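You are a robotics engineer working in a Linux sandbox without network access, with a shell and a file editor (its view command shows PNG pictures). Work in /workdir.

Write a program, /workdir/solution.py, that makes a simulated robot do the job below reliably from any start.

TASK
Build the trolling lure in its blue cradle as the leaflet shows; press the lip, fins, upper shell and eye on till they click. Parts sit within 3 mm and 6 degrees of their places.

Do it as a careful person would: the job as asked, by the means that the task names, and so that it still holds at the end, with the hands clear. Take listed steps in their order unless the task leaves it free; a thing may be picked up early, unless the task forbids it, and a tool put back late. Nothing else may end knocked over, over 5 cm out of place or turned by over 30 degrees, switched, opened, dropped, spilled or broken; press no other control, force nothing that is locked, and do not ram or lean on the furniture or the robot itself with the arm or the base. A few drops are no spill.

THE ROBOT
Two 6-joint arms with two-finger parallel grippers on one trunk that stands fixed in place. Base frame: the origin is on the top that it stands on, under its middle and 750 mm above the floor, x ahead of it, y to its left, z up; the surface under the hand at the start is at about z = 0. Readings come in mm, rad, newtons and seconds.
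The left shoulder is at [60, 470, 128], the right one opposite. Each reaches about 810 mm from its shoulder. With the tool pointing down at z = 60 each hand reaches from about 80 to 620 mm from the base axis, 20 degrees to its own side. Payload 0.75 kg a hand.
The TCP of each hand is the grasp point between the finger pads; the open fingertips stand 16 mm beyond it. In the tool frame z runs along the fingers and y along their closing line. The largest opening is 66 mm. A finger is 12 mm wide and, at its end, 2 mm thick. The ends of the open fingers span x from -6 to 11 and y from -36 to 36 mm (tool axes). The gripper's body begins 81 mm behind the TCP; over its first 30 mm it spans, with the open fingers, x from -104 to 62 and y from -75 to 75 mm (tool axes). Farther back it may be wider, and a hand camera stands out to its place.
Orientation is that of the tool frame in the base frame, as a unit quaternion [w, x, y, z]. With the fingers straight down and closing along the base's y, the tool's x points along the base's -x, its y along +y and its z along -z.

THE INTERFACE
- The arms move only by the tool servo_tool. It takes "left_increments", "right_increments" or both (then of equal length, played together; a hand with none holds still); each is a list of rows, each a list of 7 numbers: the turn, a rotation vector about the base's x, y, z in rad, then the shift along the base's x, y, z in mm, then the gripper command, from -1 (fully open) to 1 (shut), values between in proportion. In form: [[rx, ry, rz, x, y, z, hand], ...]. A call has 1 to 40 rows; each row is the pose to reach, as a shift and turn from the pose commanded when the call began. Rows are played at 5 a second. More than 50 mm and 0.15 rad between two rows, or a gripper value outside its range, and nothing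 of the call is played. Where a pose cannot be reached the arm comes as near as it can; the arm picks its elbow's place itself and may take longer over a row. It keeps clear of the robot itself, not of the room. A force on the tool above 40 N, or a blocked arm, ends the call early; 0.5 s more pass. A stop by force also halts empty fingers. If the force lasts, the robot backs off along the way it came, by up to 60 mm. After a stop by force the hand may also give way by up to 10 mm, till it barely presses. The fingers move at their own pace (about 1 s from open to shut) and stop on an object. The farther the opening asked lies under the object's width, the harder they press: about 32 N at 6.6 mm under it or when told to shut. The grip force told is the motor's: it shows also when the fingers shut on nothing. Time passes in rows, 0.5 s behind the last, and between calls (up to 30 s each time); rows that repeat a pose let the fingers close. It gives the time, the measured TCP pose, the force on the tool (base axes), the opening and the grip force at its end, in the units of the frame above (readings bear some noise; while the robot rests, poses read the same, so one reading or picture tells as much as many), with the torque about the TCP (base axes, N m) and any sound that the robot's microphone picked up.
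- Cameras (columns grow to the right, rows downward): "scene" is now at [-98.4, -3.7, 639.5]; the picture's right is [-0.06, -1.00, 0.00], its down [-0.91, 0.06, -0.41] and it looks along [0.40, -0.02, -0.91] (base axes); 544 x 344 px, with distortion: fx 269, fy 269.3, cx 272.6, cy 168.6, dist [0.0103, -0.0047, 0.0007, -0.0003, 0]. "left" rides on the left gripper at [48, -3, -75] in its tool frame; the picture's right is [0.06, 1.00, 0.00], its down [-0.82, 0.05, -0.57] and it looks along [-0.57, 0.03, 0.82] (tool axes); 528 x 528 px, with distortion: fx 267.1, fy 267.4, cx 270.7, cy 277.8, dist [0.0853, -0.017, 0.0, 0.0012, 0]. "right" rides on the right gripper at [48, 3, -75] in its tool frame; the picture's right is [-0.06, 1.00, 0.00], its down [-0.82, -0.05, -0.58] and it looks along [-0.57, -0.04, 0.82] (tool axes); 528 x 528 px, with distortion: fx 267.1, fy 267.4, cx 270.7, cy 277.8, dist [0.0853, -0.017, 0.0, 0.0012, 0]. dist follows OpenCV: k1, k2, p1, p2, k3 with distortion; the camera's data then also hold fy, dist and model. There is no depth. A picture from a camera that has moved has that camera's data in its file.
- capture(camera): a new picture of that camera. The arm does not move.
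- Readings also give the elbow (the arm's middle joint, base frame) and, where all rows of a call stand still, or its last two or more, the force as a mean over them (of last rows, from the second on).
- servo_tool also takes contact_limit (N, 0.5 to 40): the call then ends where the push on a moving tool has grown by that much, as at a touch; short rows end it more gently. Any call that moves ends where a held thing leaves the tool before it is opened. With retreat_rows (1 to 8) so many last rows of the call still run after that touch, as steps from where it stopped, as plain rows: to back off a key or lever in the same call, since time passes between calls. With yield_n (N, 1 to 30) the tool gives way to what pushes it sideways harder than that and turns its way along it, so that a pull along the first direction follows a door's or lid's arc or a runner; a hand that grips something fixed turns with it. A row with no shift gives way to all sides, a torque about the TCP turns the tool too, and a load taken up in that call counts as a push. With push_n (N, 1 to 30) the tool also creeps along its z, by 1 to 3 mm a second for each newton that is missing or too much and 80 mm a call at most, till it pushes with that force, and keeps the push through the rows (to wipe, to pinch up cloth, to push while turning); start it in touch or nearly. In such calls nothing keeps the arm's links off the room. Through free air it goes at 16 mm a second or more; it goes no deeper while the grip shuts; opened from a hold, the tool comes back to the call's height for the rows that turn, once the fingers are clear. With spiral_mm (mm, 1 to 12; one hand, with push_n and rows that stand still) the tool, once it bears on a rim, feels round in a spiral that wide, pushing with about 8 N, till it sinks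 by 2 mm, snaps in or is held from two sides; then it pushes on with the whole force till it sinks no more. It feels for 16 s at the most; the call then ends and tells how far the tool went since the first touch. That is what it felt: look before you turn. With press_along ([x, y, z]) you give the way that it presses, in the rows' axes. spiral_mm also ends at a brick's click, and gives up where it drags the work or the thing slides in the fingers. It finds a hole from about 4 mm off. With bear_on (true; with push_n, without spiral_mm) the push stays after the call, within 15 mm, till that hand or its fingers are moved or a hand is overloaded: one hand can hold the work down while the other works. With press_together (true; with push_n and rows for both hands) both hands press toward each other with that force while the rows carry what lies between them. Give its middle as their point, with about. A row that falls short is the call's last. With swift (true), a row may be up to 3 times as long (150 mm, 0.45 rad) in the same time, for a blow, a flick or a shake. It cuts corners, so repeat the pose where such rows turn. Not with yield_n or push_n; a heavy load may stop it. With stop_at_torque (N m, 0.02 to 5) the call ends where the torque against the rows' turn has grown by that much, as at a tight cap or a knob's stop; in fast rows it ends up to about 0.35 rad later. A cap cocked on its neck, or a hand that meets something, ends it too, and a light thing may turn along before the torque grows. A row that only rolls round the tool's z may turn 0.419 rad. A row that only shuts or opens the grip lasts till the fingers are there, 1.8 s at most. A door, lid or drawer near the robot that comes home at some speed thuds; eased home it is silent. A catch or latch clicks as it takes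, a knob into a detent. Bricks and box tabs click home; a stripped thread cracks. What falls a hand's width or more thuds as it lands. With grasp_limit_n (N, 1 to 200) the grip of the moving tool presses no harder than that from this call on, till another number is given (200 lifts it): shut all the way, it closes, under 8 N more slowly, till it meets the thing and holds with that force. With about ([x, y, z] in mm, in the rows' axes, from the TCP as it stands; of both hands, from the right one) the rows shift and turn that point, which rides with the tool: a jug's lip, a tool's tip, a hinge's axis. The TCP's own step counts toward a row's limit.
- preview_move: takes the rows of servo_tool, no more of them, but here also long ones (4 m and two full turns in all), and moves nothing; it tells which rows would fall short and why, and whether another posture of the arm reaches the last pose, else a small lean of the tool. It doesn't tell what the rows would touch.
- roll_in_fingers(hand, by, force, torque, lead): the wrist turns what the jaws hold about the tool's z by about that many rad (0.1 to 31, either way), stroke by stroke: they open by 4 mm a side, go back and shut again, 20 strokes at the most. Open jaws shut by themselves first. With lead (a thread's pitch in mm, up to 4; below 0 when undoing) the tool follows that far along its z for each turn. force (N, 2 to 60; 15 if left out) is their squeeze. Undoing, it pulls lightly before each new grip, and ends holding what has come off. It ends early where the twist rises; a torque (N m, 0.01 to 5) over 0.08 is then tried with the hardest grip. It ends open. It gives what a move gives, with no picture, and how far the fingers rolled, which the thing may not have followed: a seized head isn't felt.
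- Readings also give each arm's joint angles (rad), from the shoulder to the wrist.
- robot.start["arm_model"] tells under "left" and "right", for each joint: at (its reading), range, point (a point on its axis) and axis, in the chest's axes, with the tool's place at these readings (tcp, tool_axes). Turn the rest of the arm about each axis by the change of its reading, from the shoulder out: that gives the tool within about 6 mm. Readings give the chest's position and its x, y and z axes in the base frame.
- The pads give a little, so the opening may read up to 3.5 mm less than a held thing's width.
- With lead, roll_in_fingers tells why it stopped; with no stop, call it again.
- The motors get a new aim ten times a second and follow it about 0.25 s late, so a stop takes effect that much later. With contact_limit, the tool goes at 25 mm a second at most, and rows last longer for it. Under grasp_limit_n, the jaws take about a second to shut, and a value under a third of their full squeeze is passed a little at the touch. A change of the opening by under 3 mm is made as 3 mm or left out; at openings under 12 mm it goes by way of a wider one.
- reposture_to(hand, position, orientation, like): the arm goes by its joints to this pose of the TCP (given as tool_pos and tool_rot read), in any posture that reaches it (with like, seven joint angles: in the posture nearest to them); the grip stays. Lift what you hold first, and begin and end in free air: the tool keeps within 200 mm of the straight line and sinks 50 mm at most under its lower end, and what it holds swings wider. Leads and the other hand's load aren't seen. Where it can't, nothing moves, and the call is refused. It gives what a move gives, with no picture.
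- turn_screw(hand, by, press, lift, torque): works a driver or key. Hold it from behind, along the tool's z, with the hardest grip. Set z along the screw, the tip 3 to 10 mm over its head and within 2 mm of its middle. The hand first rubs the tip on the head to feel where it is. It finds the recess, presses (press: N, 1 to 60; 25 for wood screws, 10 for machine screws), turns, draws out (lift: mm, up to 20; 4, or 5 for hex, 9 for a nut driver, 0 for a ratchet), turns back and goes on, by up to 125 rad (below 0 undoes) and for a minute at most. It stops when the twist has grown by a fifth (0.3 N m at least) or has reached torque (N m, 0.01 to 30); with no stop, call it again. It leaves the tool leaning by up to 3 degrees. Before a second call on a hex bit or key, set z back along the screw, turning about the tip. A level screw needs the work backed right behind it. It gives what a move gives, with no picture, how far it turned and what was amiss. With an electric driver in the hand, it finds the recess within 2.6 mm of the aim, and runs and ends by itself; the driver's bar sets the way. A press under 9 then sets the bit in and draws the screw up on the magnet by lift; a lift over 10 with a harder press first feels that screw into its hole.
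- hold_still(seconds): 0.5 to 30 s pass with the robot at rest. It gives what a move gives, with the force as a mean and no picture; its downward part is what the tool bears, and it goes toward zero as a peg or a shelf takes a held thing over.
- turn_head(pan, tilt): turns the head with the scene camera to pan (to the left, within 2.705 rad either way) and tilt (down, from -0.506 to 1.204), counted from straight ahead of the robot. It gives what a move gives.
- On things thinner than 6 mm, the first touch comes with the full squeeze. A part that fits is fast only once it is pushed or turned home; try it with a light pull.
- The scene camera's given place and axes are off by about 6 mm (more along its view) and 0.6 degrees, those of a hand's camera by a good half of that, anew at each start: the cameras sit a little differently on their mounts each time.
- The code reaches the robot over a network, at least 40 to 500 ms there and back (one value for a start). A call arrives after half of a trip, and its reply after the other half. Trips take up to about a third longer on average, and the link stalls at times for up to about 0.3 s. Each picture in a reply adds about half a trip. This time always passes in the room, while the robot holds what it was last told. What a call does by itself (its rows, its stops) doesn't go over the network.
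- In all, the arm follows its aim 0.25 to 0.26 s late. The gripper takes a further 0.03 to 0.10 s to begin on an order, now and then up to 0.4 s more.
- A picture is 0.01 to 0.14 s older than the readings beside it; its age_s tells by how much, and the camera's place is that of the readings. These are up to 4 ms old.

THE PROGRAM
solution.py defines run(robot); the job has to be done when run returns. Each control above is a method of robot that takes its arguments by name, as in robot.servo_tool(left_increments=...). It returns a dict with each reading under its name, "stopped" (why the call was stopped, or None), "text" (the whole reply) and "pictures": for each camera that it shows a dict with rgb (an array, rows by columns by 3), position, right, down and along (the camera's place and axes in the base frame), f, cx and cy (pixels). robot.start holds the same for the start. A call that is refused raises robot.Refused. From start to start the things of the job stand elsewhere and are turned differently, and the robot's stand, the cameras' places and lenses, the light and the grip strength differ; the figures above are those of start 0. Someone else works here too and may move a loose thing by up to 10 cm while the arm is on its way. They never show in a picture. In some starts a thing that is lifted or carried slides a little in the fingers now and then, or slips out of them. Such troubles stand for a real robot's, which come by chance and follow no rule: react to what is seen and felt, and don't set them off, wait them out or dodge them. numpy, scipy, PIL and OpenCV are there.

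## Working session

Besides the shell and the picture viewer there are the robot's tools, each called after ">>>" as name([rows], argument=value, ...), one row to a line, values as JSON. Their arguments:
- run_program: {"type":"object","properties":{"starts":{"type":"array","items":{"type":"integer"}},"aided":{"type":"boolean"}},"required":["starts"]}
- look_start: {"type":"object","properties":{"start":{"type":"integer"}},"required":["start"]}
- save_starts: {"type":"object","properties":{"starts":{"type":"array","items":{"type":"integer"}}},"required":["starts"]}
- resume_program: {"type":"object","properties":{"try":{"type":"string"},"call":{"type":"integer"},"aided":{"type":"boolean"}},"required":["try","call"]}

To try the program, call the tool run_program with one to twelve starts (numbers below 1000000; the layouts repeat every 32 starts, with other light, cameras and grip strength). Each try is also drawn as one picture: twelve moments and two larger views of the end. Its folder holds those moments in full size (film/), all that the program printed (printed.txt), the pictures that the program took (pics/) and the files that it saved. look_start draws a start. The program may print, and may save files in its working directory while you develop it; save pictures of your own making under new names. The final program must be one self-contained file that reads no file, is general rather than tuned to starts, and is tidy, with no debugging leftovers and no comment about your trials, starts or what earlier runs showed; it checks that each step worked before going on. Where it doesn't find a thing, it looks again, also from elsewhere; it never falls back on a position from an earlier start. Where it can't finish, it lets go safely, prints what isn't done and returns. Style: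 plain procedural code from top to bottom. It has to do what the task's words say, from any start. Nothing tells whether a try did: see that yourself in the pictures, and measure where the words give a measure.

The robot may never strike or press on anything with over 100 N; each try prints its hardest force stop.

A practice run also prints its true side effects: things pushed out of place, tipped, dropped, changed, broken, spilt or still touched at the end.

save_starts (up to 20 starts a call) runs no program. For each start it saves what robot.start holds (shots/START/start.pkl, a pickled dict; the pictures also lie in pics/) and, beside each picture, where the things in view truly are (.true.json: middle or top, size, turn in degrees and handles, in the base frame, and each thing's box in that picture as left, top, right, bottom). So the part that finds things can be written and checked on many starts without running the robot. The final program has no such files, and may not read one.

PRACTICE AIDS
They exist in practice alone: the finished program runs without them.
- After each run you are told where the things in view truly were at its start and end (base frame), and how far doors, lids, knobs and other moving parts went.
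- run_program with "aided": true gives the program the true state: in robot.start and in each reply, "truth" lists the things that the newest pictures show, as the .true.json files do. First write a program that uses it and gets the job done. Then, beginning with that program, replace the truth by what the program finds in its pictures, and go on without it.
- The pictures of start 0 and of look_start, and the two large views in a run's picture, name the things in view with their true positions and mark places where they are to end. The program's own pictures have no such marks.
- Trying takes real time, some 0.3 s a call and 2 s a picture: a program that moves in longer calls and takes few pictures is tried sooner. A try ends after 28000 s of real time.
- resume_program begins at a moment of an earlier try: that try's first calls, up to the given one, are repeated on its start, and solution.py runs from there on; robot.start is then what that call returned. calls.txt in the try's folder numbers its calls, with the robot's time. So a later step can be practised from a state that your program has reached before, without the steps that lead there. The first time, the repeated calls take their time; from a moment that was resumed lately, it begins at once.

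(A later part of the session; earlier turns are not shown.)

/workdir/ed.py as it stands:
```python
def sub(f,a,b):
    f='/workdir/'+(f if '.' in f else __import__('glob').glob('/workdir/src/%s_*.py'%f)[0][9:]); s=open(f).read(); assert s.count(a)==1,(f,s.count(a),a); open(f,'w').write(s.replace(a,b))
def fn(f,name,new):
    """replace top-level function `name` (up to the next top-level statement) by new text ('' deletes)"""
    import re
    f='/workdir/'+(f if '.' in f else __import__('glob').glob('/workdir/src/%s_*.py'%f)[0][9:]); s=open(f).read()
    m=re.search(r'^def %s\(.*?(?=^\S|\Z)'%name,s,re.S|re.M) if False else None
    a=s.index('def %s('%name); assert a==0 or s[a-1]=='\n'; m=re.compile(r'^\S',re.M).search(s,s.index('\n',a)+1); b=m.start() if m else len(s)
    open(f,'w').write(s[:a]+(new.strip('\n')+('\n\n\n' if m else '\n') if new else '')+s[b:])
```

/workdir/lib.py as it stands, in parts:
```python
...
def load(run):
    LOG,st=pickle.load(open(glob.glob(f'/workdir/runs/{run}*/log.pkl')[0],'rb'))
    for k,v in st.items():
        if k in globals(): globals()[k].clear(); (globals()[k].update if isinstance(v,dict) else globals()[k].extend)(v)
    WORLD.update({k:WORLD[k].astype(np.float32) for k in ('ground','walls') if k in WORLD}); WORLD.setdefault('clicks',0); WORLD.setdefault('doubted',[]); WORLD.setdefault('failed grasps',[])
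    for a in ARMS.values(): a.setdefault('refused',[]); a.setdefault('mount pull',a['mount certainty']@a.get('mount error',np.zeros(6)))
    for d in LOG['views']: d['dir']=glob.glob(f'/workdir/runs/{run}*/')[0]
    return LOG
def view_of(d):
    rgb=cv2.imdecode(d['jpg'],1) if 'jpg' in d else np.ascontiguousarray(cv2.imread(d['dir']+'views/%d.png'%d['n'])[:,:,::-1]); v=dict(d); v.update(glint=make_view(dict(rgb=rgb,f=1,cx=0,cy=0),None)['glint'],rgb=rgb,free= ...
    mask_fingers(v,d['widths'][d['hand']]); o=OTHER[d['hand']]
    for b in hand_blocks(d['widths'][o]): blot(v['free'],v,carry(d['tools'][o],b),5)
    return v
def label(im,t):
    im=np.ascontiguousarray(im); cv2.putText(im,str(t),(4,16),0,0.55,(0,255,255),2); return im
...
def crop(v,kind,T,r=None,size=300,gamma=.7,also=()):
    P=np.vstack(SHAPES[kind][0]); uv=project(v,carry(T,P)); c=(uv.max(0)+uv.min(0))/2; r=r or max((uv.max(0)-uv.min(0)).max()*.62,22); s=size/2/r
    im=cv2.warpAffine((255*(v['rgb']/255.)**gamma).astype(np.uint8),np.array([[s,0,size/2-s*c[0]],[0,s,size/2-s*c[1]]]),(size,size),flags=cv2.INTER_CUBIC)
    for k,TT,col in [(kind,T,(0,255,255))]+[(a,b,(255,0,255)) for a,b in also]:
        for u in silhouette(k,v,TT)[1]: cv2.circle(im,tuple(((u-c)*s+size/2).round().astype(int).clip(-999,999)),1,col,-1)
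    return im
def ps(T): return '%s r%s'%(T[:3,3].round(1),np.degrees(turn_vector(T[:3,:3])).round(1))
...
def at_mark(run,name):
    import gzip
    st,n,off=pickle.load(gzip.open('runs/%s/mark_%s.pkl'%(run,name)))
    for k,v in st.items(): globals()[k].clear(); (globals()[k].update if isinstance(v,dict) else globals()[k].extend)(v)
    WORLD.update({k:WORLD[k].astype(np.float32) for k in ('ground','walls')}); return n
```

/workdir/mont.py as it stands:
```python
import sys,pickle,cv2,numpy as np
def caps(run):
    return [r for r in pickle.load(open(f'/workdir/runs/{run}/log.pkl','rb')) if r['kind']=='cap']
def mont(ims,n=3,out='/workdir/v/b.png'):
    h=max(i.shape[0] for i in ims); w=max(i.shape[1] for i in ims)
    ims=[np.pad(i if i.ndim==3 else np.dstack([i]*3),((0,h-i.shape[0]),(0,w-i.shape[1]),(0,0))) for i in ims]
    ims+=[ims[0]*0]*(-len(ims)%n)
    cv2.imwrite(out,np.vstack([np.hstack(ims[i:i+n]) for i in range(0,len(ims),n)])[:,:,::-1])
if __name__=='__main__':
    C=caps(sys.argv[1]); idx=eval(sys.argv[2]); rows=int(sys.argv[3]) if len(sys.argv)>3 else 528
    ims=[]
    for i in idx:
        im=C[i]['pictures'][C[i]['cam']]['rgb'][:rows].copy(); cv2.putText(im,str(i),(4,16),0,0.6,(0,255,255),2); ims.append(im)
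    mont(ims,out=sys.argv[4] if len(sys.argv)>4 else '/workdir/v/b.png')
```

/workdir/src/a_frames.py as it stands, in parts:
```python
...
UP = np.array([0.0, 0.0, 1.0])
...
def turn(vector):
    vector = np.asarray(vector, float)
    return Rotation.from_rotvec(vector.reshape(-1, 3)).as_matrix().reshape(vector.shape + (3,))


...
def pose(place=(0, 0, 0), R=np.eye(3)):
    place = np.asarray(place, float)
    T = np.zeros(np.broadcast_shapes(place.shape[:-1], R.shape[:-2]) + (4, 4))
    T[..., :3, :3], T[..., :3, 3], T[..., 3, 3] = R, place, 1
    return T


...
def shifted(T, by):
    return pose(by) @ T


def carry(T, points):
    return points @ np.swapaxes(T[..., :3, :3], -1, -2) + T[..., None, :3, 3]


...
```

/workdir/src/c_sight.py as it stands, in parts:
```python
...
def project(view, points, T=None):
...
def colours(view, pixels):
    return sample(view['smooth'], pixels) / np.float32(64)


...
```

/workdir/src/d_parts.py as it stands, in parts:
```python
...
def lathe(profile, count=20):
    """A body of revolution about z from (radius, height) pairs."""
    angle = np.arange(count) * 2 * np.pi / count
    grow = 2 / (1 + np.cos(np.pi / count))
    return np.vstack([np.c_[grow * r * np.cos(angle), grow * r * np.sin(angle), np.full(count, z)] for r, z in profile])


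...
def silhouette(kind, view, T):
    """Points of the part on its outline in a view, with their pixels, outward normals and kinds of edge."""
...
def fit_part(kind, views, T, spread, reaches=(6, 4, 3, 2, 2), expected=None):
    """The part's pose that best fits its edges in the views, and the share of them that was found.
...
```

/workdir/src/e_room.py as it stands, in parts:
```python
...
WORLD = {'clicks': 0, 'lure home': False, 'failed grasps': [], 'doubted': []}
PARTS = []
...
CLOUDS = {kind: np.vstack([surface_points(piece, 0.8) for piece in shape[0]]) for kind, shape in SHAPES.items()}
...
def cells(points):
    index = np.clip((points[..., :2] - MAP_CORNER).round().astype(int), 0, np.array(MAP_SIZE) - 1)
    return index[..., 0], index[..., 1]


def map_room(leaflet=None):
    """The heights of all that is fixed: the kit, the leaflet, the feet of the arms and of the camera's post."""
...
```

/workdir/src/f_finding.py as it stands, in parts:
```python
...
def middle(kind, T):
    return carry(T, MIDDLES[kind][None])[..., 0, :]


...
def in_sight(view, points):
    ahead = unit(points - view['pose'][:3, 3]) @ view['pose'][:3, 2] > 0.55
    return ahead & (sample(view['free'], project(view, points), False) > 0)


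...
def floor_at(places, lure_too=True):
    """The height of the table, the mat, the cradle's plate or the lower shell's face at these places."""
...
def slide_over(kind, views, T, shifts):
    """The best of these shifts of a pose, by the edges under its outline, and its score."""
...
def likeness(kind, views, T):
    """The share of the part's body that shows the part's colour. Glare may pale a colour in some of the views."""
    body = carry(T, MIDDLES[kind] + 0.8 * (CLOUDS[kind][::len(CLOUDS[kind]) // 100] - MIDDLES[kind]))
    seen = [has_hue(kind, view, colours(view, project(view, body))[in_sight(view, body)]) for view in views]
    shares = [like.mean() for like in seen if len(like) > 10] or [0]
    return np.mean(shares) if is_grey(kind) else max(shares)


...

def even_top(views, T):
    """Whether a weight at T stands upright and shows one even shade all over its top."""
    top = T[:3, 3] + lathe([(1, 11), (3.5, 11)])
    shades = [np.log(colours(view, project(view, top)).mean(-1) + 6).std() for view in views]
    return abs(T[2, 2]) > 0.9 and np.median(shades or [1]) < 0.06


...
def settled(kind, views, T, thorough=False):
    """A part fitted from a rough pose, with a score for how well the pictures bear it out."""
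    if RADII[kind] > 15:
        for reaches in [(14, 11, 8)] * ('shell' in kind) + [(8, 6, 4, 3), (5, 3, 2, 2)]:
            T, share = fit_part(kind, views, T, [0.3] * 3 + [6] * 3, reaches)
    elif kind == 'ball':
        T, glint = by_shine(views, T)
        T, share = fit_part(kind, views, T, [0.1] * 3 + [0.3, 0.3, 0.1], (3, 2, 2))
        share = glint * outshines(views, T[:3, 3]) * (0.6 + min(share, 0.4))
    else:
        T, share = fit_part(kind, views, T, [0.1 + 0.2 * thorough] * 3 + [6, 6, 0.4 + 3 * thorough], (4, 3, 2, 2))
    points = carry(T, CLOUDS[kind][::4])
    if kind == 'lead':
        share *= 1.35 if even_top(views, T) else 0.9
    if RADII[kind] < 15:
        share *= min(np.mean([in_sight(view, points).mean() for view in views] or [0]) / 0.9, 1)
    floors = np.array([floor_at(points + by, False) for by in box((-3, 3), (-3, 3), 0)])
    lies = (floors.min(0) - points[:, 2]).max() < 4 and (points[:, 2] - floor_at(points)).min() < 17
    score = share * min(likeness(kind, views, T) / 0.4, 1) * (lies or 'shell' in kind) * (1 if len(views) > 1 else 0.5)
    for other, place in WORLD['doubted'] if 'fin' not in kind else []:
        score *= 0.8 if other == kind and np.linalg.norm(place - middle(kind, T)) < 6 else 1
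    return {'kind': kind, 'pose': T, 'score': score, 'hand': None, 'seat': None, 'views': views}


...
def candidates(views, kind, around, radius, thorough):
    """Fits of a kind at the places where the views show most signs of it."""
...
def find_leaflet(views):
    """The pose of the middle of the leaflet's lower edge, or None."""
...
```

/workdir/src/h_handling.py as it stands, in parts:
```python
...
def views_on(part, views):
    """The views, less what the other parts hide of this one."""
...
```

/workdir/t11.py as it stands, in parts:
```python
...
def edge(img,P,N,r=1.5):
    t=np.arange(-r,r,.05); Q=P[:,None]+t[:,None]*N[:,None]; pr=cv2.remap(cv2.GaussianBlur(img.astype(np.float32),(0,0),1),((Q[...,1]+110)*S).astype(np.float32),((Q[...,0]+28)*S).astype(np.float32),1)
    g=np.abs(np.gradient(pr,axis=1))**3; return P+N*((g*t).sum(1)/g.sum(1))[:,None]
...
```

```bash
cd /workdir; cat src/c_sight.py | sed -n 1,140p; cat > t83.py <<'EOF'
exec(open('lib.py').read())
s=21
L=load('037_start%d'%s); n=at_mark('037_start%d'%s,'lower shell0')
T=[p for d in L['views'] if d['n']>346 and d['n']<365 for p in d['parts'] if p['kind']=='lead' and p['seat'] is None and not p['hand']]
T=pose((-165.2,168.4,6.5))
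P=[d['parts'] for d in L['views'] if d['n']<=346][-1]; T=[p for p in P if p['kind']=='lead' and p['seat'] is None][0]['pose']; print(ps(T))
ims=[]
for d in L['views']:
    if d['n']>350: break
    v=view_of(d)
    if in_sight(v,T[None,:3,3]).all() and np.linalg.norm(v['pose'][:3,3]-T[:3,3])<260:
        ims.append(label(crop(v,'lead',T,size=240),'%d %d %.2f'%(d['n'],np.linalg.norm(v['pose'][:3,3]-T[:3,3]),fit_part('lead',[v],T,[.05]*3+[1]*3,(3,2,2))[1])))
ims=ims[:15]; ims+=[np.zeros((240,240,3),np.uint8)]*(-len(ims)%5)
cv2.imwrite('v/b.png',np.vstack([np.hstack(ims[i:i+5]) for i in range(0,len(ims),5)])[:,:,::-1])
EOF
python3 t83.py
```

```text
# ---------------------------------------------------------------- the kit's fixed parts

BRIGHT, DARK, LINE, EITHER = 1, -1, 0, 2      # what an edge has on its inner side
MAT_HALF, MAT_TOP = np.array([145.0, 310.0]), 10.0
# Flat tops as x, y, length along x, length along y, height.
PLATE = (-72, 3, 83.5, 245.5, 21.7)
CRADLE = pose((-72, 1.9, 44.2))      # where the lure lies in it
HOLDERS = ([(-105, y, 23, 23, 16) for y in (270, 220)] + [(-53, y, 21, 21, 16) for y in (270, 220)]
           + [(8, y, 18.6, 18.6, 20.8) for y in (270, 220, 170)] + [(22, y, 17, 18, 20.3) for y in (100, 38, -24)]
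           + [(28, -120.8, 14, 38, 21.8), (28, -150.8, 14, 14, 24), (28, -231.7, 12, 12, 20)]
           + [(x, y, 16, 16, 22.5) for x, y in ((-24, -260.7), (-75, -197.3), (-105, -262.6))]
           + [(x, y, 12, 12, 18) for x, y in ((-45, -257.6), (-55, -189.8), (-105, -237.7))])
POSTS = ([(-71, y, 12, 6, 41.5) for y in (111.5, -107.4)]
         + [(-72 + side * out, y, 7, 8, 40) for y, out in ((78, 26.1), (24, 30), (-36, 25.7), (-88, 17.3))
            for side in (-1, 1)])


def kit_edges():
    """Points on the kit's edges: place, outward direction, brighter side (0: a line), warm or cold."""
    rows = []
    tops = ([(top, 1, 1) for top in HOLDERS] + [(top, 1, 0) for top in POSTS]
            + [(PLATE, 1, -1), ((0, 0, *2 * MAT_HALF, MAT_TOP), -1, 0)])
    for (x, y, *size, z), bright, warm in tops:
        for axis in (0, 1):
            length = size[1 - axis]
            for along in np.linspace(-1, 1, int(max(3, min(length / 3, length / 8 + 6)))) * (length / 2 - 1.8):
                for out in (np.eye(3)[axis], -np.eye(3)[axis]):
                    rows.append([*(x, y, z) + out * size[axis] / 2 + along * np.eye(3)[1 - axis], *out, bright, warm])
    for x in np.arange(-135, 140, 20):
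        for y in np.arange(-290, 300, 20):
            if abs(x - PLATE[0]) > 50 or abs(y - PLATE[1]) > 135:
                rows += [[x, y + 10, MAT_TOP, 1, 0, 0, 0, 0], [x + 10, y, MAT_TOP, 0, 1, 0, 0, 0]]
    rows = np.array(rows)
    return rows[:, :3], rows[:, 3:6], rows[:, 6], rows[:, 7]


KIT_POINTS, KIT_OUTWARD, KIT_BRIGHT, KIT_WARM = kit_edges()


# ---------------------------------------------------------------- pictures

def picture_pose(picture):
    u, _, v = np.linalg.svd(np.array([picture['right'], picture['down'], picture['along']], float).T)
    return pose(picture['position'], u @ v)


def make_view(picture, T):
    rgb = np.asarray(picture['rgb'])
    white = cv2.GaussianBlur(np.log(rgb.min(2) + np.float32(12)), (0, 0), 0.8)
    glint = cv2.morphologyEx(white, cv2.MORPH_TOPHAT, np.ones((11, 11)))
    return {'rgb': rgb, 'pose': T, 'free': np.ones(rgb.shape[:2], np.uint8),
            'glint': np.clip(400 * (glint - 0.2), 0, 255).astype(np.uint8),
            'smooth': cv2.GaussianBlur(rgb.astype(np.uint16) * 64, (0, 0), 0.7),
            'focal': np.array([picture['f'], picture.get('fy', picture['f'])]),
            'centre': np.array([picture['cx'], picture['cy']]),
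            'dist': np.array(picture.get('dist', [0.0] * 5), float)}


def project(view, points, T=None):
    seen = carry(inverse(view['pose'] if T is None else T), points)
    x, y = (seen[..., k] / np.maximum(seen[..., 2], 1.0) for k in (0, 1))
    r2 = np.minimum(x * x + y * y, 3.0)
    k1, k2, p1, p2, k3 = view['dist']
    radial = 1 + r2 * (k1 + r2 * (k2 + r2 * k3))
    return np.stack([x * radial + 2 * p1 * x * y + p2 * (r2 + 2 * x * x),
                     y * radial + 2 * p2 * x * y + p1 * (r2 + 2 * y * y)], -1) * view['focal'] + view['centre']


def rays(view, pixels):
    flat = (np.asarray(pixels, float).reshape(-1, 1, 2) - view['centre']) / view['focal']
    flat = cv2.undistortPoints(flat, np.eye(3), view['dist']).reshape(-1, 2)
    return unit(np.c_[flat, np.ones(len(flat))]) @ view['pose'][:3, :3].T


def on_level(view, pixels, height):
    eye, along = view['pose'][:3, 3], rays(view, pixels)
    return eye + along * ((height - eye[2]) / np.minimum(along[:, 2], -1e-3))[:, None]


def sample(image, pixels, smooth=True):
    """The image at these pixels, and zero outside it."""
    flat = pixels.astype(np.float32).reshape(-1, 2)
    grid = np.resize(flat, (len(flat) // 1024 + 1, 1024, 2))
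    values = cv2.remap(image, grid, None, cv2.INTER_LINEAR if smooth else cv2.INTER_NEAREST)
    return values.reshape(-1, *image.shape[2:])[:len(flat)].reshape(pixels.shape[:-1] + image.shape[2:])


def blot(mask, view, points, grow):
    """Clears the mask where the hull of these points shows."""
    points = points[carry(inverse(view['pose']), points)[:, 2] > 0]
    if len(points) > 2:
        hull = cv2.convexHull(np.clip(project(view, points), -3000, 3000).round().astype(np.int32))
        cv2.fillConvexPoly(mask, hull, 0)
        cv2.polylines(mask, [hull], True, 0, grow)


def without(view, parts, grow=3):
    """The view, less what these parts cover."""
    free = view['free'].copy()
    for part in parts:
        for piece in SHAPES[part['kind']][0]:
            blot(free, view, carry(part['pose'], piece), grow)
    return dict(view, free=free)


def image_normals(view, points, along, outward):
    """Where edge points show, and the direction across the edge in the picture, pointing outward."""
    at, ahead, out = (project(view, points + step) for step in (0, 0.2 * along, 0.2 * outward))
    normal = unit((ahead - at)[:, ::-1] * [1, -1])
    return at, normal * np.where((normal * (out - at)).sum(1) < 0, -1, 1)[:, None]


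def colours(view, pixels):
    return sample(view['smooth'], pixels) / np.float32(64)


def contrast(inside, outside, bright, tint):
    """How well the colours on two sides suit a kind of edge. Without a tint the strongest channel counts."""
    step = inside.max(-1) - outside.max(-1) if tint is None else (inside - outside) @ np.float32(tint)
    return np.where(bright == EITHER, np.sqrt(np.square(inside - outside).mean(-1)), step * bright)


def find_edges(view, at, normal, bright, reach, tint=None):
    """The nearest strong edges or lines across the given pixels, and how much each counts."""
    steps = np.arange(-reach - 2.5, reach + 2.51, 0.5)
    aside = normal[:, ::-1] * [1, -1] * np.where(bright == LINE, 4.0, 1.0)[:, None]
    profile = sum(colours(view, (at + k * aside)[:, None] + steps[:, None] * normal[:, None])
                  for k in (-1, -0.5, 0, 0.5, 1)) / 5
    profile *= 60 / (profile.mean((1, 2), keepdims=True) + 12)
    value = profile.max(-1)
    strength = np.where(bright[:, None] == LINE, value[:, 4:-4] - (value[:, :-8] + value[:, 8:]) / 2,
                        contrast(profile[:, 2:-6], profile[:, 6:-2], bright[:, None], tint))
    before, here, after = strength[:, :-2], strength[:, 1:-1], strength[:, 2:]
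    score = np.where((here >= before) & (here >= after), here, 0) * np.exp(-(steps[5:-5] / reach) ** 2)
    best = np.arange(len(at)), score.argmax(1)
    before, here, after = before[best], here[best], after[best]
    offset = steps[5:-5][best[1]] + np.clip((before - after) / np.minimum(before - 2 * here + after, -1e-6) / 4, -.5, .5)
    weight = np.where(bright == LINE, np.clip((here - 1) / 6, 0, 0.5) * (here < 25), np.clip((here - 4) / 15, 0, 1))
[-165.1  168.4    6.6] r[ 1.3 90.  -1.3]
```

View /workdir/v/b.png

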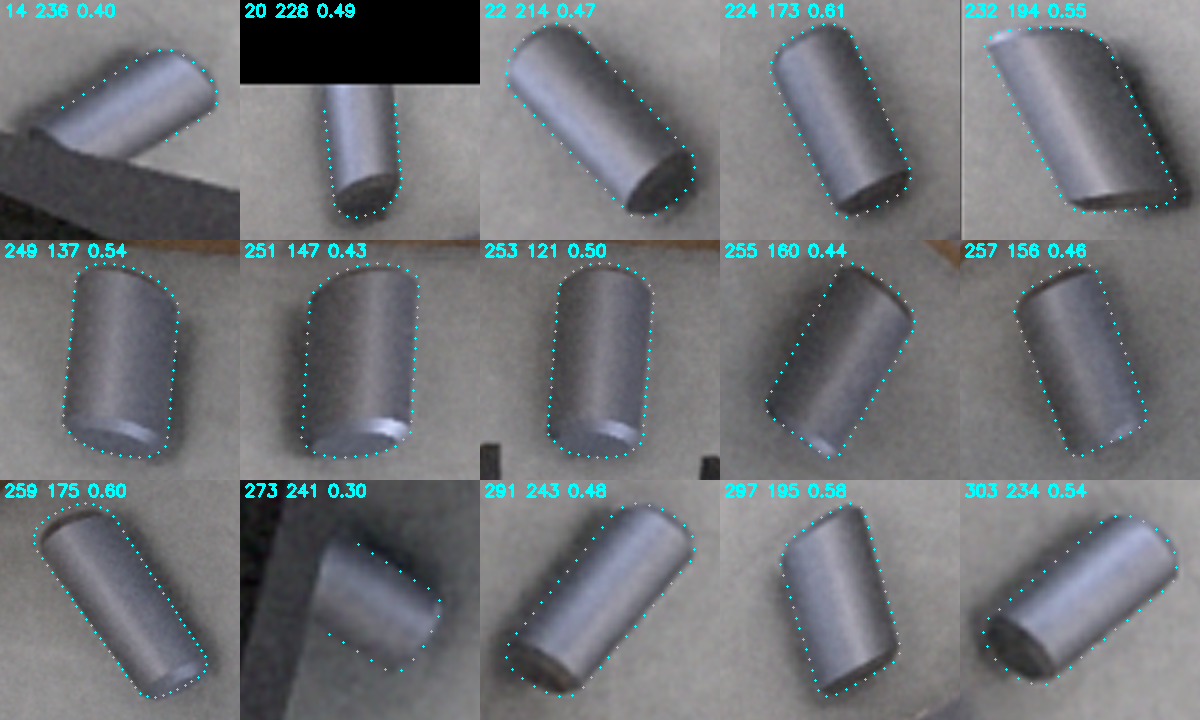

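```bash
cd /workdir; cat > t84.py <<'EOF'
exec(open('lib.py').read())
s=21
L=load('037_start%d'%s); n=at_mark('037_start%d'%s,'lead1')
P=[d['parts'] for d in L['views'] if d['n']<=253][-1]; PARTS[:]=P; part=[p for p in P if p['kind']=='lead' and p['seat'] is None][0]; T=part['pose']; print(ps(T))
for ns in [(249,251,253),(14,20,22),(255,257,259),(291,297,303)]:
    views=[view_of(d) for d in L['views'] if d['n'] in ns]; vs=views_on(part,views)
    F,sh=fit_part('lead',vs,T,[0.1]*3+[6,6,.4],(4,3,2,2))
    print(ns,ps(F),sh,likeness('lead',vs,F),[in_sight(v,carry(F,CLOUDS['lead'][::4])).mean() for v in vs],settled('lead',vs,T)['score'], fit_part('lead',views,T,[0.1]*3+[6,6,.4],(4,3,2,2))[1])
    print([len(silhouette('lead',v,F)[0]) for v in vs],[len(silhouette('lead',v,F)[0]) for v in views])
EOF
python3 t84.py; sed -n 140,281p src/c_sight.py
```

```text
[-164.6  170.6    6.5] r[ 127.3    0.1 -127.2]
(249, 251, 253) [-165.6  171.1    6.4] r[-128.8    1.6  125.1] 0.16619018544522474 1.0 [np.float64(1.0), np.float64(1.0), np.float64(1.0)] 0.14957116690070227 0.16619018544522474
[56, 52, 55] [56, 52, 55]
(14, 20, 22) [-164.3  170.4    6.7] r[-125.8   -1.2  127.7] 0.30286373440535125 1.0 [np.float64(0.4608030592734226), np.float64(0.6462715105162524), np.float64(1.0)] 0.21271882429234992 0.30286373440535125
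[18, 30, 44] [18, 30, 44]
(255, 257, 259) [-165.2  170.5    6.5] r[ 127.9   -0.2 -126.4] 0.1807711702499836 1.0 [np.float64(1.0), np.float64(1.0), np.float64(1.0)] 0.16269405322498523 0.1807711702499836
[47, 48, 67] [47, 48, 67]
(291, 297, 303) [-164.9  170.6    6.5] r[ 125.4    0.9 -127.8] 0.20789163236154914 1.0 [np.float64(1.0), np.float64(1.0), np.float64(1.0)] 0.18710246912539424 0.20789163236154914
[41, 45, 36] [41, 45, 36]
    weight = np.where(bright == LINE, np.clip((here - 1) / 6, 0, 0.5) * (here < 25), np.clip((here - 4) / 15, 0, 1))
    return at + normal * offset[:, None], weight * (score[best] > 0)


def fit_camera(view, edges, expected, doubt, reaches):
    """Moves the view till the edges lie on those in its picture; tells how sure that is and the share found."""
    prior = np.linalg.inv(doubt)
    for reach in reaches:
        at, normal = image_normals(view, *edges[:3])
        use = (sample(view['free'], at, False) > 0) & ((edges[3] != LINE) | (reach < 5))
        if use.sum() < 12:
            return np.zeros((6, 6)), 0.0, 0.0
        points, normal, bright = edges[0][use], normal[use], edges[3][use]
        found, weight = find_edges(view, at[use], normal, bright, reach)
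        for _ in range(3):
            miss, J = slopes(lambda d: ((project(view, points, nudged(view['pose'], d)) - found) * normal).sum(-1),
                             np.zeros(6), POSE_NOISE / 10)
            W = weight / (1 + (4 * miss / reach) ** 2) ** 2 * 8 / reach
            H = J.T @ (J * W[:, None])
            view['pose'] = nudged(view['pose'], -np.linalg.solve(
                H + prior, J.T @ (W * miss) + prior @ gap(expected, view['pose'])))
    agree = (weight / (1 + (miss / 0.7) ** 2))[bright != LINE].sum()
    return H, agree, agree / max((bright != LINE).sum(), 1)


def rough_camera_poses(view, count=6):
    """Turns of the camera that bring the wooden and blue edges near those in the picture."""
    at, normal = image_normals(view, KIT_POINTS, np.cross(UP, KIT_OUTWARD), KIT_OUTWARD)
    use = (KIT_WARM != 0) & (np.abs(at - view['centre']).max(1) < 290)
    warmth = cv2.GaussianBlur(view['rgb'][..., 0].astype(np.float32) - view['rgb'][..., 2], (0, 0), 3)
    rise = np.dstack([cv2.Sobel(warmth, cv2.CV_32F, *k) * view['free'] for k in ((1, 0), (0, 1))])
    J = slopes(lambda d: project(view, KIT_POINTS[use], view['pose'] @ pose(R=turn(d))), np.zeros(3), np.full(3, .01))[1]
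    angles = np.radians(np.arange(-8.8, 8.9, 0.8))
    turns = np.stack(np.meshgrid(angles, angles, angles[1::2]), -1).reshape(-1, 3)
    fall = -(sample(rise, at[use] + np.einsum('nca,ka->knc', J, turns), False) * normal[use]).sum(-1)
    score = np.tanh(fall * KIT_WARM[use] / 25).sum(1)
    best = []
    for _ in range(count):
        best.append(turns[score.argmax()])
        score[np.abs(turns - best[-1]).max(1) < 0.03] = -np.inf
    return view['pose'] @ pose(R=turn(best))


def loosened(certainty):
    """The certainty of a camera's pose, allowing for what no model of the arm holds."""
    noise = np.diag(POSE_NOISE ** 2)
    return np.linalg.inv(np.linalg.inv(certainty + np.linalg.inv(noise) / 1e4) + noise)


def look(robot, hand):
    """A picture of the hand's camera with its true pose. Each one improves the arm's calibration."""
    arm = ARMS[hand]
    picture, q = robot.capture(camera=hand)['pictures'][hand], arm['q']
    expected = lens_pose(hand, q, arm['calibration'])
    view = make_view(picture, expected)
    view['hand'], view['tool'] = hand, inverse(nudged(arm['mount'], arm['calibration'][15:21]))
    mask_fingers(view, arm['width'])
    for block in hand_blocks(ARMS[OTHER[hand]]['width']):
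        blot(view['free'], view, carry(tool(OTHER[hand]), block), 5)
    free, view = view['free'], without(view, PARTS, 7)
    J = slopes(lambda c: gap(expected, lens_pose(hand, q, c)), arm['calibration'], CALIBRATION_SPREAD / 100)[1]
    doubt = J @ arm['doubt'] @ J.T + np.diag(POSE_NOISE ** 2)
    edges = KIT_POINTS, np.cross(UP, KIT_OUTWARD), KIT_OUTWARD, KIT_BRIGHT
    blur = np.sqrt(np.trace(doubt[:3, :3]) + np.trace(doubt[3:, 3:]) / expected[2, 3] ** 2) * view['focal'][0]
    fits = []
    for start in [expected] + (list(rough_camera_poses(view)) if blur > 6 else []):
        view['pose'] = start
        reaches = (12, 8, 5, 3, 2) if blur > 3 else (4, 3, 2)
        fits.append((*fit_camera(view, edges, expected, doubt, reaches), view['pose']))
    certainty, agree, view['share'], view['pose'] = max(fits, key=lambda fit: fit[1])
    if blur > 3 and (agree < 50 or view['share'] < 0.45):
        view['pose'] = expected
    elif agree > 15:
        arm['sightings'].append((q, view['pose'], loosened(certainty)))
        calibrate(hand)
    return dict(view, free=free)


def mask_fingers(view, width):
    """Leaves out of the view's free part what the camera's own fingers hide, and the picture's rim."""
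    view['free'][:6] = view['free'][-6:] = view['free'][:, :6] = view['free'][:, -6:] = 0
    for block in hand_blocks(width, [FINGER_BLOCKS[0], box((-28, 20), (6, 85), (-53, -80))])[:4]:
        blot(view['free'], dict(view, pose=inverse(view['tool'])), block,
             6 if ARMS[view['hand']]['mount certainty'].any() else 30)


FINGER_BLOCKS = [np.vstack([box((-5.3, 5.5), (0, 1), 0), box((-24, 16.5), (5, 24), -53)]),
                 box((-28, 20), (6, 40), (-53, -97))]
BODY_BLOCKS = [box((-35, 30), (-75, 75), (-97, -130)), box((-108, -35), (-52, 52), (-97, -135)),
               box((30, 62), (-25, 25), (-82, -120)), box((-45, 45), (-45, 45), (-130, -220))]


def hand_blocks(width, finger=FINGER_BLOCKS):
    return [(block + [0, width / 2, 0]) * [1, side, 1] for block in finger for side in (1, -1)] + BODY_BLOCKS


def finger_edges(width):
    """The fingers' outline as their own camera sees it."""
    rows = []
    for side in (1, -1):
        rows += [[5.5 + .207 * back, side * (width / 2 - .7 + .432 * back), -back, .207, side * .432, -1, 1, side, 0]
                 for back in np.arange(3, 32, 2)]
        if width > 8:
            rows += [[-5.25 - .349 * back, side * (width / 2 + .098 * back), -back, -.349, 0, -1, 0, -side, 0]
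                     for back in np.arange(2, 36, 3)]
            rows += [[x, side * width / 2, 0, 1, 0, 0, 0, -side, 0] for x in np.arange(-4, 4, 1.5)]
    rows = np.array(rows)
    return rows[:, :3], rows[:, 3:6], rows[:, 6:], -np.ones(len(rows))


def measure_fingers(view, hand):
    """Learns from a picture of the empty fingers where their camera sits."""
    arm = ARMS[hand]
    expected = inverse(view['tool'])
    doubt = arm['doubt'][15:21, 15:21] + np.diag(POSE_NOISE ** 2)
    view = dict(view, pose=expected, free=np.ones_like(view['free']))
    certainty, _, share = fit_camera(view, finger_edges(arm['width']), expected, doubt, (10, 6, 4, 3, 2))
    if share > 0.5:
        arm['mount certainty'] += loosened(certainty)
        arm['mount pull'] += loosened(certainty) @ gap(arm['mount'], view['pose'])
        calibrate(hand)


def find_mat(picture):
    """The mat's pose in the base frame, from the blue cradle in a scene picture, or None."""
    view = make_view(picture, picture_pose(picture))
    xs, ys = np.arange(-50, 700, 2.0), np.arange(-500, 500, 2.0)
    ground = np.stack([*np.meshgrid(xs, ys, indexing='ij'), np.full((len(xs), len(ys)), PLATE[4])], -1)
    rgb = sample(view['rgb'], project(view, ground.reshape(-1, 3))).reshape(ground.shape).astype(np.float32)
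    blue = cv2.GaussianBlur((rgb[..., 2] - rgb[..., 0]) / (rgb.sum(2) + 30), (0, 0), 1)
    blue -= np.median(blue[rgb.sum(2) > 0])
    fits = []
    for level in (0.06, 0.09, 0.12, 0.15):
        mask = cv2.morphologyEx((blue > level).astype(np.uint8), cv2.MORPH_CLOSE, np.ones((7, 7)))
        for outline in cv2.findContours(mask, cv2.RETR_EXTERNAL, cv2.CHAIN_APPROX_SIMPLE)[0]:
            (column, row), size, angle = cv2.minAreaRect(outline)
            fits.append((np.abs(2 * np.sort(size) - PLATE[2:4]).sum(), row, column, angle + 90 * (size[1] > size[0])))
    if not fits or min(fits)[0] > 35:
        return None
    _, row, column, angle = min(fits)
    yaw = -np.radians((angle + 90) % 180 - 90)
    return pose((xs[0] + 2 * row, ys[0] + 2 * column, 0), spin(2, yaw)) @ pose((-PLATE[0], -PLATE[1], 0))
```

```bash
cd /workdir; cat >> t84.py <<'EOF'
print()
for ns in [(249,251,253),(14,20,22),(255,257,259),(291,297,303)]:
    views=[view_of(d) for d in L['views'] if d['n'] in ns]; vs=views_on(part,views)
    o=[]
    for dy in (-5,-4,-3,-2,-1,0,1):
        F,sh=fit_part('lead',vs,shifted(T,(0,dy,0)),[0.1]*3+[6,6,.4],(4,3,2,2)); o.append((round(F[1,3],1),round(sh,2),round(slide_over('lead',vs,shifted(T,(0,dy,0)),np.zeros((1,3)))[0],2)))
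    print(ns,[tuple(map(float,x)) for x in o])
EOF
python3 t84.py | tail -4
```

```text
(249, 251, 253) [(166.1, 0.14, 0.36), (167.4, 0.24, 0.35), (168.5, 0.49, 0.37), (168.5, 0.49, 0.59), (168.5, 0.49, 0.4), (171.1, 0.17, 0.39), (171.3, 0.16, 0.41)]
(14, 20, 22) [(165.7, 0.24, 0.66), (166.3, 0.26, 0.61), (168.4, 0.45, 0.55), (168.4, 0.45, 0.66), (170.1, 0.3, 0.75), (170.4, 0.3, 0.69), (170.7, 0.32, 0.55)]
(255, 257, 259) [(165.5, 0.22, 0.52), (165.7, 0.21, 0.45), (168.4, 0.45, 0.4), (168.4, 0.45, 0.56), (168.4, 0.45, 0.48), (170.5, 0.18, 0.46), (171.5, 0.15, 0.44)]
(291, 297, 303) [(165.2, 0.47, 0.76), (165.3, 0.47, 0.66), (168.3, 0.49, 0.59), (168.3, 0.49, 0.69), (168.3, 0.49, 0.72), (170.6, 0.21, 0.58), (171.9, 0.25, 0.46)]
```

```bash
cd /workdir; cat > e80.py <<'EOF'
exec(open('ed.py').read())
fn('f','even_top','''def even_shade(views, T):
    """Whether a weight at T shows one even shade: all over its top if it stands, along its length if it lies."""
    upright, along = abs(T[2, 2]) > 0.9, T[:3, 2]
    lines = (lathe([(1, 11), (3.5, 11)])[None] if upright else
             6.5 * (turn(np.outer((-.5, 0, .5), along)) @ UP)[:, None] + np.outer(np.linspace(-8, 8, 9), along))
    shades = [np.log(colours(view, project(view, T[:3, 3] + lines)).mean(-1) + 6).std(-1).mean() for view in views]
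    return np.median(shades or [1]) < 0.06
''')
sub('f','even_top(views, T)','even_shade(views, T)')
sub('f','''        T, share = fit_part(kind, views, T, [0.1 + 0.2 * thorough] * 3 + [6, 6, 0.4 + 3 * thorough], (4, 3, 2, 2))
''','''        # The shadow beside a lying lead weight can pass for its edge.
        starts = shifted(T, np.outer((0, -2.4, 2.4), np.cross(UP, T[:3, 2]))) if kind == 'lead' and abs(T[2, 2]) < 0.5 else [T]
        spread = [0.1 + 0.2 * thorough] * 3 + [6, 6, 0.4 + 3 * thorough]
        T, share = max((fit_part(kind, views, start, spread, (4, 3, 2, 2)) for start in starts), key=lambda fit: fit[1])
''')
sub('f','''    lies = (floors.min(0) - points[:, 2]).max() < 4 and (points[:, 2] - floor_at(points)).min() < 17
''','''    lies = ((floors.min(0) - points[:, 2]).max() < 4 and (points[:, 2] - floor_at(points)).min() < 17
            and WORLD['walls'][cells(middle(kind, T))] < 2)
''')
EOF
python3 e80.py; cat > t85.py <<'EOF'
exec(open('lib.py').read())
for s in map(int,sys.argv[1:]):
  L=load('037_start%d'%s); n=at_mark('037_start%d'%s,'lower shell0')
  views=[view_of(d) for d in L['views'] if d['n']<=n and d['widths'][d['hand']]>60 and d['tools'][d['hand']][2,3]<174]
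  map_room(find_leaflet(views)); tr=[p['pose'][:3,3].round().tolist() for p in PARTS if p['kind']=='lead']; PARTS[:]=[p for p in PARTS if p['kind']!='lead']
  print(s,tr)
  for th in (False,True):
    c=candidates(views,'lead',(0,0),(250,480),th); o=[]
    for p in sorted(c,key=lambda p:-p['score']):
        if all(np.linalg.norm(p['pose'][:3,3]-q['pose'][:3,3])>10 for q in o): o.append(p)
    print('  ',th,[(p['pose'][:3,3].round().tolist(),round(float(p['score']),2),'U' if abs(p['pose'][2,2])>.9 else 'L',int(even_shade(p['views'],p['pose']))) for p in o[:4]],flush=True)
EOF
(python3 t85.py 23 21 16 17 18 19 > /tmp/a.txt 2>&1 &) ; python3 t85.py 24 22 20 25 26 27 > /tmp/b.txt 2>&1; sleep 10; cat /tmp/a.txt /tmp/b.txt | sed 's/\.0,/,/g; s/\.0\]/]/g'
```

```text
23 [[111, 297, 21]]
   False [([111, 297, 21], 0.64, 'U', 1), ([-99, 299, 21], 0.61, 'U', 1), ([174, 118, 7], 0.42, 'L', 1), ([183, 171, 7], 0.41, 'L', 1)]
   True [([-99, 299, 21], 0.62, 'U', 1), ([184, 174, 16], 0.38, 'L', 0), ([174, 124, 21], 0.27, 'L', 1), ([-54, -456, 10], 0.27, 'L', 0)]
21 [[-64, 303, 21]]
   False [([-64, 303, 21], 0.61, 'U', 1), ([179, 161, 7], 0.43, 'L', 1), ([173, 109, 6], 0.39, 'L', 1), ([178, 181, 7], 0.39, 'L', 1)]
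   True [([-64, 303, 21], 0.6, 'U', 1), ([179, 233, 16], 0.47, 'L', 1), ([-163, 168, 6], 0.35, 'L', 0), ([179, 210, 17], 0.32, 'L', 0)]
16 [[90, 319, 11], [10, 328, 11]]
   False [([90, 319, 11], 0.7, 'U', 1), ([147, -59, 17], 0.57, 'L', 1), ([10, 328, 11], 0.51, 'U', 1), ([169, 164, 7], 0.45, 'L', 1)]
   True [([90, 319, 11], 0.71, 'U', 1), ([10, 328, 11], 0.51, 'U', 1), ([-64, -446, 18], 0.4, 'L', 1), ([171, 134, 17], 0.37, 'L', 1)]
17 [[-73, 302, 21], [-119, 186, 21]]
   False [([-73, 302, 21], 0.87, 'U', 1), ([-119, 186, 21], 0.76, 'U', 1), ([162, 124, 7], 0.44, 'L', 1), ([170, 216, 7], 0.42, 'L', 1)]
   True [([-119, 186, 21], 0.76, 'U', 1), ([-67, -442, 13], 0.37, 'L', 1), ([132, 61, 25], 0.35, 'L', 1), ([166, 180, 24], 0.27, 'L', 1)]
18 [[22, 330, 11], [-27, 333, 6]]
   False [([-27, 333, 6], 1.15, 'L', 1), ([22, 330, 11], 0.99, 'U', 1), ([166, 133, 7], 0.48, 'L', 1), ([166, -110, 6], 0.42, 'L', 1)]
   True [([-27, 333, 6], 1.15, 'L', 1), ([22, 330, 11], 0.99, 'U', 1), ([171, 127, 24], 0.32, 'L', 1), ([173, -216, 10], 0.3, 'L', 1)]
19 [[-26, 254, 21], [11, 332, 7]]
   False [([11, 332, 7], 0.85, 'L', 1), ([-26, 254, 21], 0.56, 'U', 1), ([160, -84, 7], 0.44, 'L', 1), ([170, -302, 6], 0.33, 'L', 1)]
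   True [([11, 332, 6], 0.85, 'L', 1), ([132, -55, 26], 0.38, 'L', 1), ([223, -315, 11], 0.26, 'L', 0), ([-107, -422, 12], 0.22, 'U', 0)]
24 [[-78, 263, 21], [-158, 129, 6]]
   False [([-158, 129, 6], 0.88, 'L', 1), ([-78, 263, 21], 0.68, 'U', 1), ([172, 85, 7], 0.44, 'L', 1), ([171, 62, 7], 0.43, 'L', 1)]
   True [([-158, 129, 6], 0.9, 'L', 1), ([-78, 263, 21], 0.68, 'U', 1), ([172, 60, 17], 0.31, 'L', 1), ([-228, -10, 11], 0.26, 'U', 0)]
22 [[-170, 122, 7], [60, 286, 21]]
   False [([-170, 122, 7], 0.84, 'L', 1), ([60, 286, 21], 0.52, 'U', 1), ([153, 47, 7], 0.45, 'L', 1), ([154, 30, 6], 0.41, 'L', 1)]
   True [([-170, 122, 6], 0.85, 'L', 1), ([60, 286, 21], 0.52, 'U', 1), ([154, 39, 6], 0.43, 'L', 1), ([156, 171, 5], 0.41, 'L', 1)]
20 [[-92, 168, 21], [-114, 303, 21]]
   False [([-92, 168, 21], 0.65, 'U', 1), ([-114, 303, 21], 0.53, 'U', 1), ([158, 86, 7], 0.4, 'L', 1), ([168, 57, 7], 0.36, 'L', 1)]
   True [([-92, 168, 20], 0.66, 'U', 1), ([-114, 303, 21], 0.54, 'U', 1), ([169, 51, 18], 0.16, 'L', 0), ([164, 80, 11], 0.15, 'U', 0)]
25 [[-152, 281, 11], [-34, 205, 21]]
   False [([-152, 281, 11], 0.86, 'U', 1), ([-34, 205, 21], 0.62, 'U', 1), ([159, 11, 6], 0.39, 'L', 1), ([147, -206, 16], 0.36, 'L', 1)]
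   True [([-152, 281, 12], 0.93, 'U', 1), ([164, 31, 16], 0.27, 'L', 1), ([166, 128, 24], 0.26, 'L', 1), ([-242, 40, 24], 0.24, 'L', 1)]
26 [[-156, 156, 11], [53, 295, 21]]
   False [([-156, 156, 11], 0.84, 'U', 1), ([53, 295, 21], 0.6, 'U', 1), ([159, -285, 7], 0.52, 'L', 1), ([147, -256, 16], 0.51, 'L', 1)]
   True [([156, -283, 9], 0.54, 'L', 1), ([163, -96, 5], 0.52, 'L', 1), ([174, 10, 18], 0.4, 'L', 1), ([133, -281, 28], 0.38, 'L', 1)]
27 [[0, 249, 21], [-96, 155, 21]]
   False [([0, 249, 21], 0.78, 'U', 1), ([-96, 155, 21], 0.67, 'U', 1), ([178, 258, 7], 0.41, 'L', 1), ([172, 117, 7], 0.38, 'L', 1)]
   True [([-96, 155, 20], 0.69, 'U', 1), ([-228, -10, 11], 0.25, 'U', 0), ([168, 82, 11], 0.25, 'U', 1), ([182, -111, 17], 0.25, 'L', 1)]
```

```bash
cd /workdir; cat > e81.py <<'EOF'
exec(open('ed.py').read())
fn('f','even_shade','''def by_shade(views, T):
    """How much its shade speaks for a weight at T: even all over its top if it stands, and just along its length if it lies."""
    upright, along = abs(T[2, 2]) > 0.9, T[:3, 2]
    lines = (lathe([(1, 11), (3.5, 11)])[None] if upright else 6.5 * (turn(np.outer(np.linspace(-.7, .7, 5), along)) @ UP)[:, None]
             + np.outer([-15, *np.linspace(-8, 8, 9), 15], along))
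    shades = np.log([colours(view, project(view, T[:3, 3] + lines)).mean(-1) + 6 for view in views] or [1 + 0 * lines[..., 0]])
    if not upright and np.median(np.abs(shades[..., [0, -1]] - shades[..., [1, -2]]).mean(1), axis=0).min() < 0.1:
        return 0.6
    return 1.35 if np.median(shades[..., 1:-1].std(-1).mean(-1)) < 0.06 else 0.9
''')
sub('f','share *= 1.35 if even_shade(views, T) else 0.9','share *= by_shade(views, T)')
EOF
python3 e81.py; sed -i "s/int(even_shade(p\['views'\],p\['pose'\]))/by_shade(p['views'],p['pose'])/" t85.py
(python3 t85.py 23 21 16 17 18 19 > /tmp/a.txt 2>&1 &) ; python3 t85.py 24 22 20 25 26 27 > /tmp/b.txt 2>&1; sleep 10; cat /tmp/a.txt /tmp/b.txt | sed 's/\.0,/,/g; s/\.0\]/]/g' | tr -d "'(),"; python3 t84.py | head -9 | grep "^("
```

```text
23 [[111 297 21]]
   False [[111 297 21] 0.64 U 1.35 [-99 299 21] 0.61 U 1.35 [-112 62 28] 0.26 L 0.9 [-60 386 7] 0.2 L 0.9]
   True [[-99 299 21] 0.62 U 1.35 [184 182 17] 0.33 L 0.9 [-54 -456 10] 0.27 L 0.9 [181 166 18] 0.24 L 0.9]
21 [[-64 303 21]]
   False [[-64 303 21] 0.61 U 1.35 [180 188 11] 0.23 U 0.9 [-164 168 6] 0.21 L 0.9 [-102 -431 7] 0.21 L 0.9]
   True [[-64 303 21] 0.6 U 1.35 [-163 168 6] 0.35 L 0.9 [179 210 17] 0.32 L 0.9 [180 183 12] 0.29 L 0.9]
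16 [[90 319 11] [10 328 11]]
   False [[90 319 11] 0.7 U 1.35 [10 328 11] 0.51 U 1.35 [147 -59 17] 0.25 L 0.6 [172 149 11] 0.24 U 0.9]
   True [[90 319 11] 0.71 U 1.35 [10 328 11] 0.51 U 1.35 [-64 -446 18] 0.4 L 1.35 [172 165 16] 0.3 L 0.9]
17 [[-73 302 21] [-119 186 21]]
   False [[-73 302 21] 0.87 U 1.35 [-119 186 21] 0.76 U 1.35 [-62 -434 11] 0.25 U 0.9 [158 45 7] 0.2 L 0.9]
   True [[-119 186 21] 0.76 U 1.35 [171 177 24] 0.25 L 1.35 [-66 -438 14] 0.25 L 0.9 [169 211 21] 0.19 U 0.9]
18 [[22 330 11] [-27 333 6]]
   False [[-27 333 6] 1.15 L 1.35 [22 330 11] 0.99 U 1.35 [103 31 17] 0.25 L 0.9 [-101 -441 7] 0.24 L 0.9]
   True [[-27 333 6] 1.15 L 1.35 [22 330 11] 0.99 U 1.35 [172 105 18] 0.24 L 0.9 [-30 322 17] 0.22 L 0.9]
19 [[-26 254 21] [11 332 7]]
   False [[11 332 7] 0.85 L 1.35 [-26 254 21] 0.56 U 1.35 [228 -318 7] 0.31 L 0.9 [214 -311 11] 0.22 U 0.9]
   True [[11 332 6] 0.85 L 1.35 [223 -315 11] 0.26 L 0.9 [-107 -422 12] 0.22 U 0.9 [162 19 18] 0.21 L 0.9]
24 [[-78 263 21] [-158 129 6]]
   False [[-158 129 6] 0.88 L 1.35 [-78 263 21] 0.68 U 1.35 [-228 -10 11] 0.26 U 0.9 [165 -31 7] 0.22 L 0.9]
   True [[-158 129 6] 0.9 L 1.35 [-78 263 21] 0.68 U 1.35 [-228 -10 11] 0.26 U 0.9 [172 -184 23] 0.21 U 1.35]
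22 [[-170 122 7] [60 286 21]]
   False [[-170 122 7] 0.84 L 1.35 [60 286 21] 0.52 U 1.35 [153 54 7] 0.28 L 0.9 [-112 62 28] 0.23 L 0.9]
   True [[-170 122 6] 0.85 L 1.35 [60 286 21] 0.52 U 1.35 [163 164 24] 0.23 L 0.9 [154 39 6] 0.19 L 0.6]
20 [[-92 168 21] [-114 303 21]]
   False [[-92 168 21] 0.65 U 1.35 [-114 303 21] 0.53 U 1.35 [158 86 7] 0.18 L 0.6 [-191 400 11] 0.17 U 0.9]
   True [[-92 168 20] 0.66 U 1.35 [-114 303 21] 0.54 U 1.35 [164 80 11] 0.15 U 0.9 [161 55 12] 0.13 L 0.9]
25 [[-152 281 11] [-34 205 21]]
   False [[-152 281 11] 0.86 U 1.35 [-34 205 21] 0.62 U 1.35 [-147 277 21] 0.32 U 0.9 [158 11 7] 0.24 L 0.9]
   True [[-152 281 12] 0.93 U 1.35 [161 39 5] 0.19 L 0.9 [163 92 12] 0.17 L 0.9 [170 153 17] 0.16 L 0.9]
26 [[-156 156 11] [53 295 21]]
   False [[-156 156 11] 0.84 U 1.35 [53 295 21] 0.6 U 1.35 [162 -92 7] 0.3 L 0.9 [159 -285 7] 0.23 L 0.6]
   True [[177 91 14] 0.28 L 1.35 [156 -283 9] 0.24 L 0.6 [163 -96 5] 0.23 L 0.6 [173 32 22] 0.22 L 0.9]
27 [[0 249 21] [-96 155 21]]
   False [[0 249 21] 0.78 U 1.35 [-96 155 21] 0.67 U 1.35 [-88 409 11] 0.25 U 0.9 [-228 -10 11] 0.25 U 0.9]
   True [[-96 155 20] 0.69 U 1.35 [-228 -10 11] 0.25 U 0.9 [168 82 11] 0.25 U 1.35 [-60 438 10] 0.2 U 0.9]
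(249, 251, 253) [-165.6  171.1    6.4] r[-128.8    1.6  125.1] 0.16619018544522474 1.0 [np.float64(1.0), np.float64(1.0), np.float64(1.0)] 0.6570030320283595 0.16619018544522474
(14, 20, 22) [-164.3  170.4    6.7] r[-125.8   -1.2  127.7] 0.30286373440535125 1.0 [np.float64(0.4608030592734226), np.float64(0.6462715105162524), np.float64(1.0)] 0.3292116237236809 0.30286373440535125
(255, 257, 259) [-165.2  170.5    6.5] r[ 127.9   -0.2 -126.4] 0.1807711702499836 1.0 [np.float64(1.0), np.float64(1.0), np.float64(1.0)] 0.6132094636971643 0.1807711702499836
(291, 297, 303) [-164.9  170.6    6.5] r[ 125.4    0.9 -127.8] 0.20789163236154914 1.0 [np.float64(1.0), np.float64(1.0), np.float64(1.0)] 0.6644238951903725 0.20789163236154914
```

```bash
cd /workdir; python3 - <<'EOF'
import json,glob
for f in sorted(glob.glob('shots/10/pics/*scene*.true.json')):
    d=json.load(open(f)); d=d if isinstance(d,list) else d.get('things',d)
    for t in d:
        if any(k in t['name'] for k in('ball','leaf','upper','mat','card','stand')): print({k:v for k,v in t.items() if k!='box'})
EOF
ls shots/10/pics; ls runs | grep -E "start(10|42|74|106)$"
```

```text
{'name': 'lead ballast weight', 'centre': [94.0, 231.0, 21.0], 'size': [13.0, 13.0, 22.0], 'yaw': 30.0, 'tilt': 0, 'foot_top_z': [10.0, 32.0]}
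{'name': 'lead ballast weight', 'centre': [138.0, 168.0, 21.0], 'size': [13.0, 13.0, 22.0], 'yaw': -137.0, 'tilt': 0, 'foot_top_z': [10.0, 32.0]}
{'name': 'brass ballast weight', 'centre': [169.0, 163.0, 20.0], 'size': [11.0, 11.0, 20.0], 'yaw': 66.0, 'tilt': 0, 'foot_top_z': [10.0, 30.0]}
{'name': 'brass ballast weight', 'centre': [202.0, 207.0, 20.0], 'size': [11.0, 11.0, 20.0], 'yaw': 147.0, 'tilt': 0, 'foot_top_z': [10.0, 30.0]}
{'name': 'rattle ball', 'centre': [233.0, 329.0, 6.0], 'size': [12.0, 12.0, 12.0], 'yaw': 76.0, 'tilt': 0, 'foot_top_z': [0.0, 12.0]}
{'name': 'rattle ball', 'centre': [265.0, 164.0, 16.0], 'size': [12.0, 12.0, 12.0], 'yaw': -72.0, 'tilt': 0, 'foot_top_z': [10.0, 22.0]}
{'name': 'rattle ball', 'centre': [559.0, 186.0, 6.0], 'size': [12.0, 12.0, 12.0], 'yaw': 81.0, 'tilt': 31, 'foot_top_z': [-3.0, 15.0]}
{'name': 'upper lure shell', 'centre': [318.0, -140.0, 30.0], 'size': [212.0, 54.0, 19.0], 'yaw': -90.0, 'tilt': 0, 'foot_top_z': [20.0, 39.0]}
000_left.json
000_left.png
000_left.true.json
000_right.json
000_right.png
000_right.true.json
000_scene.json
000_scene.png
000_scene.true.json
017_start42
```

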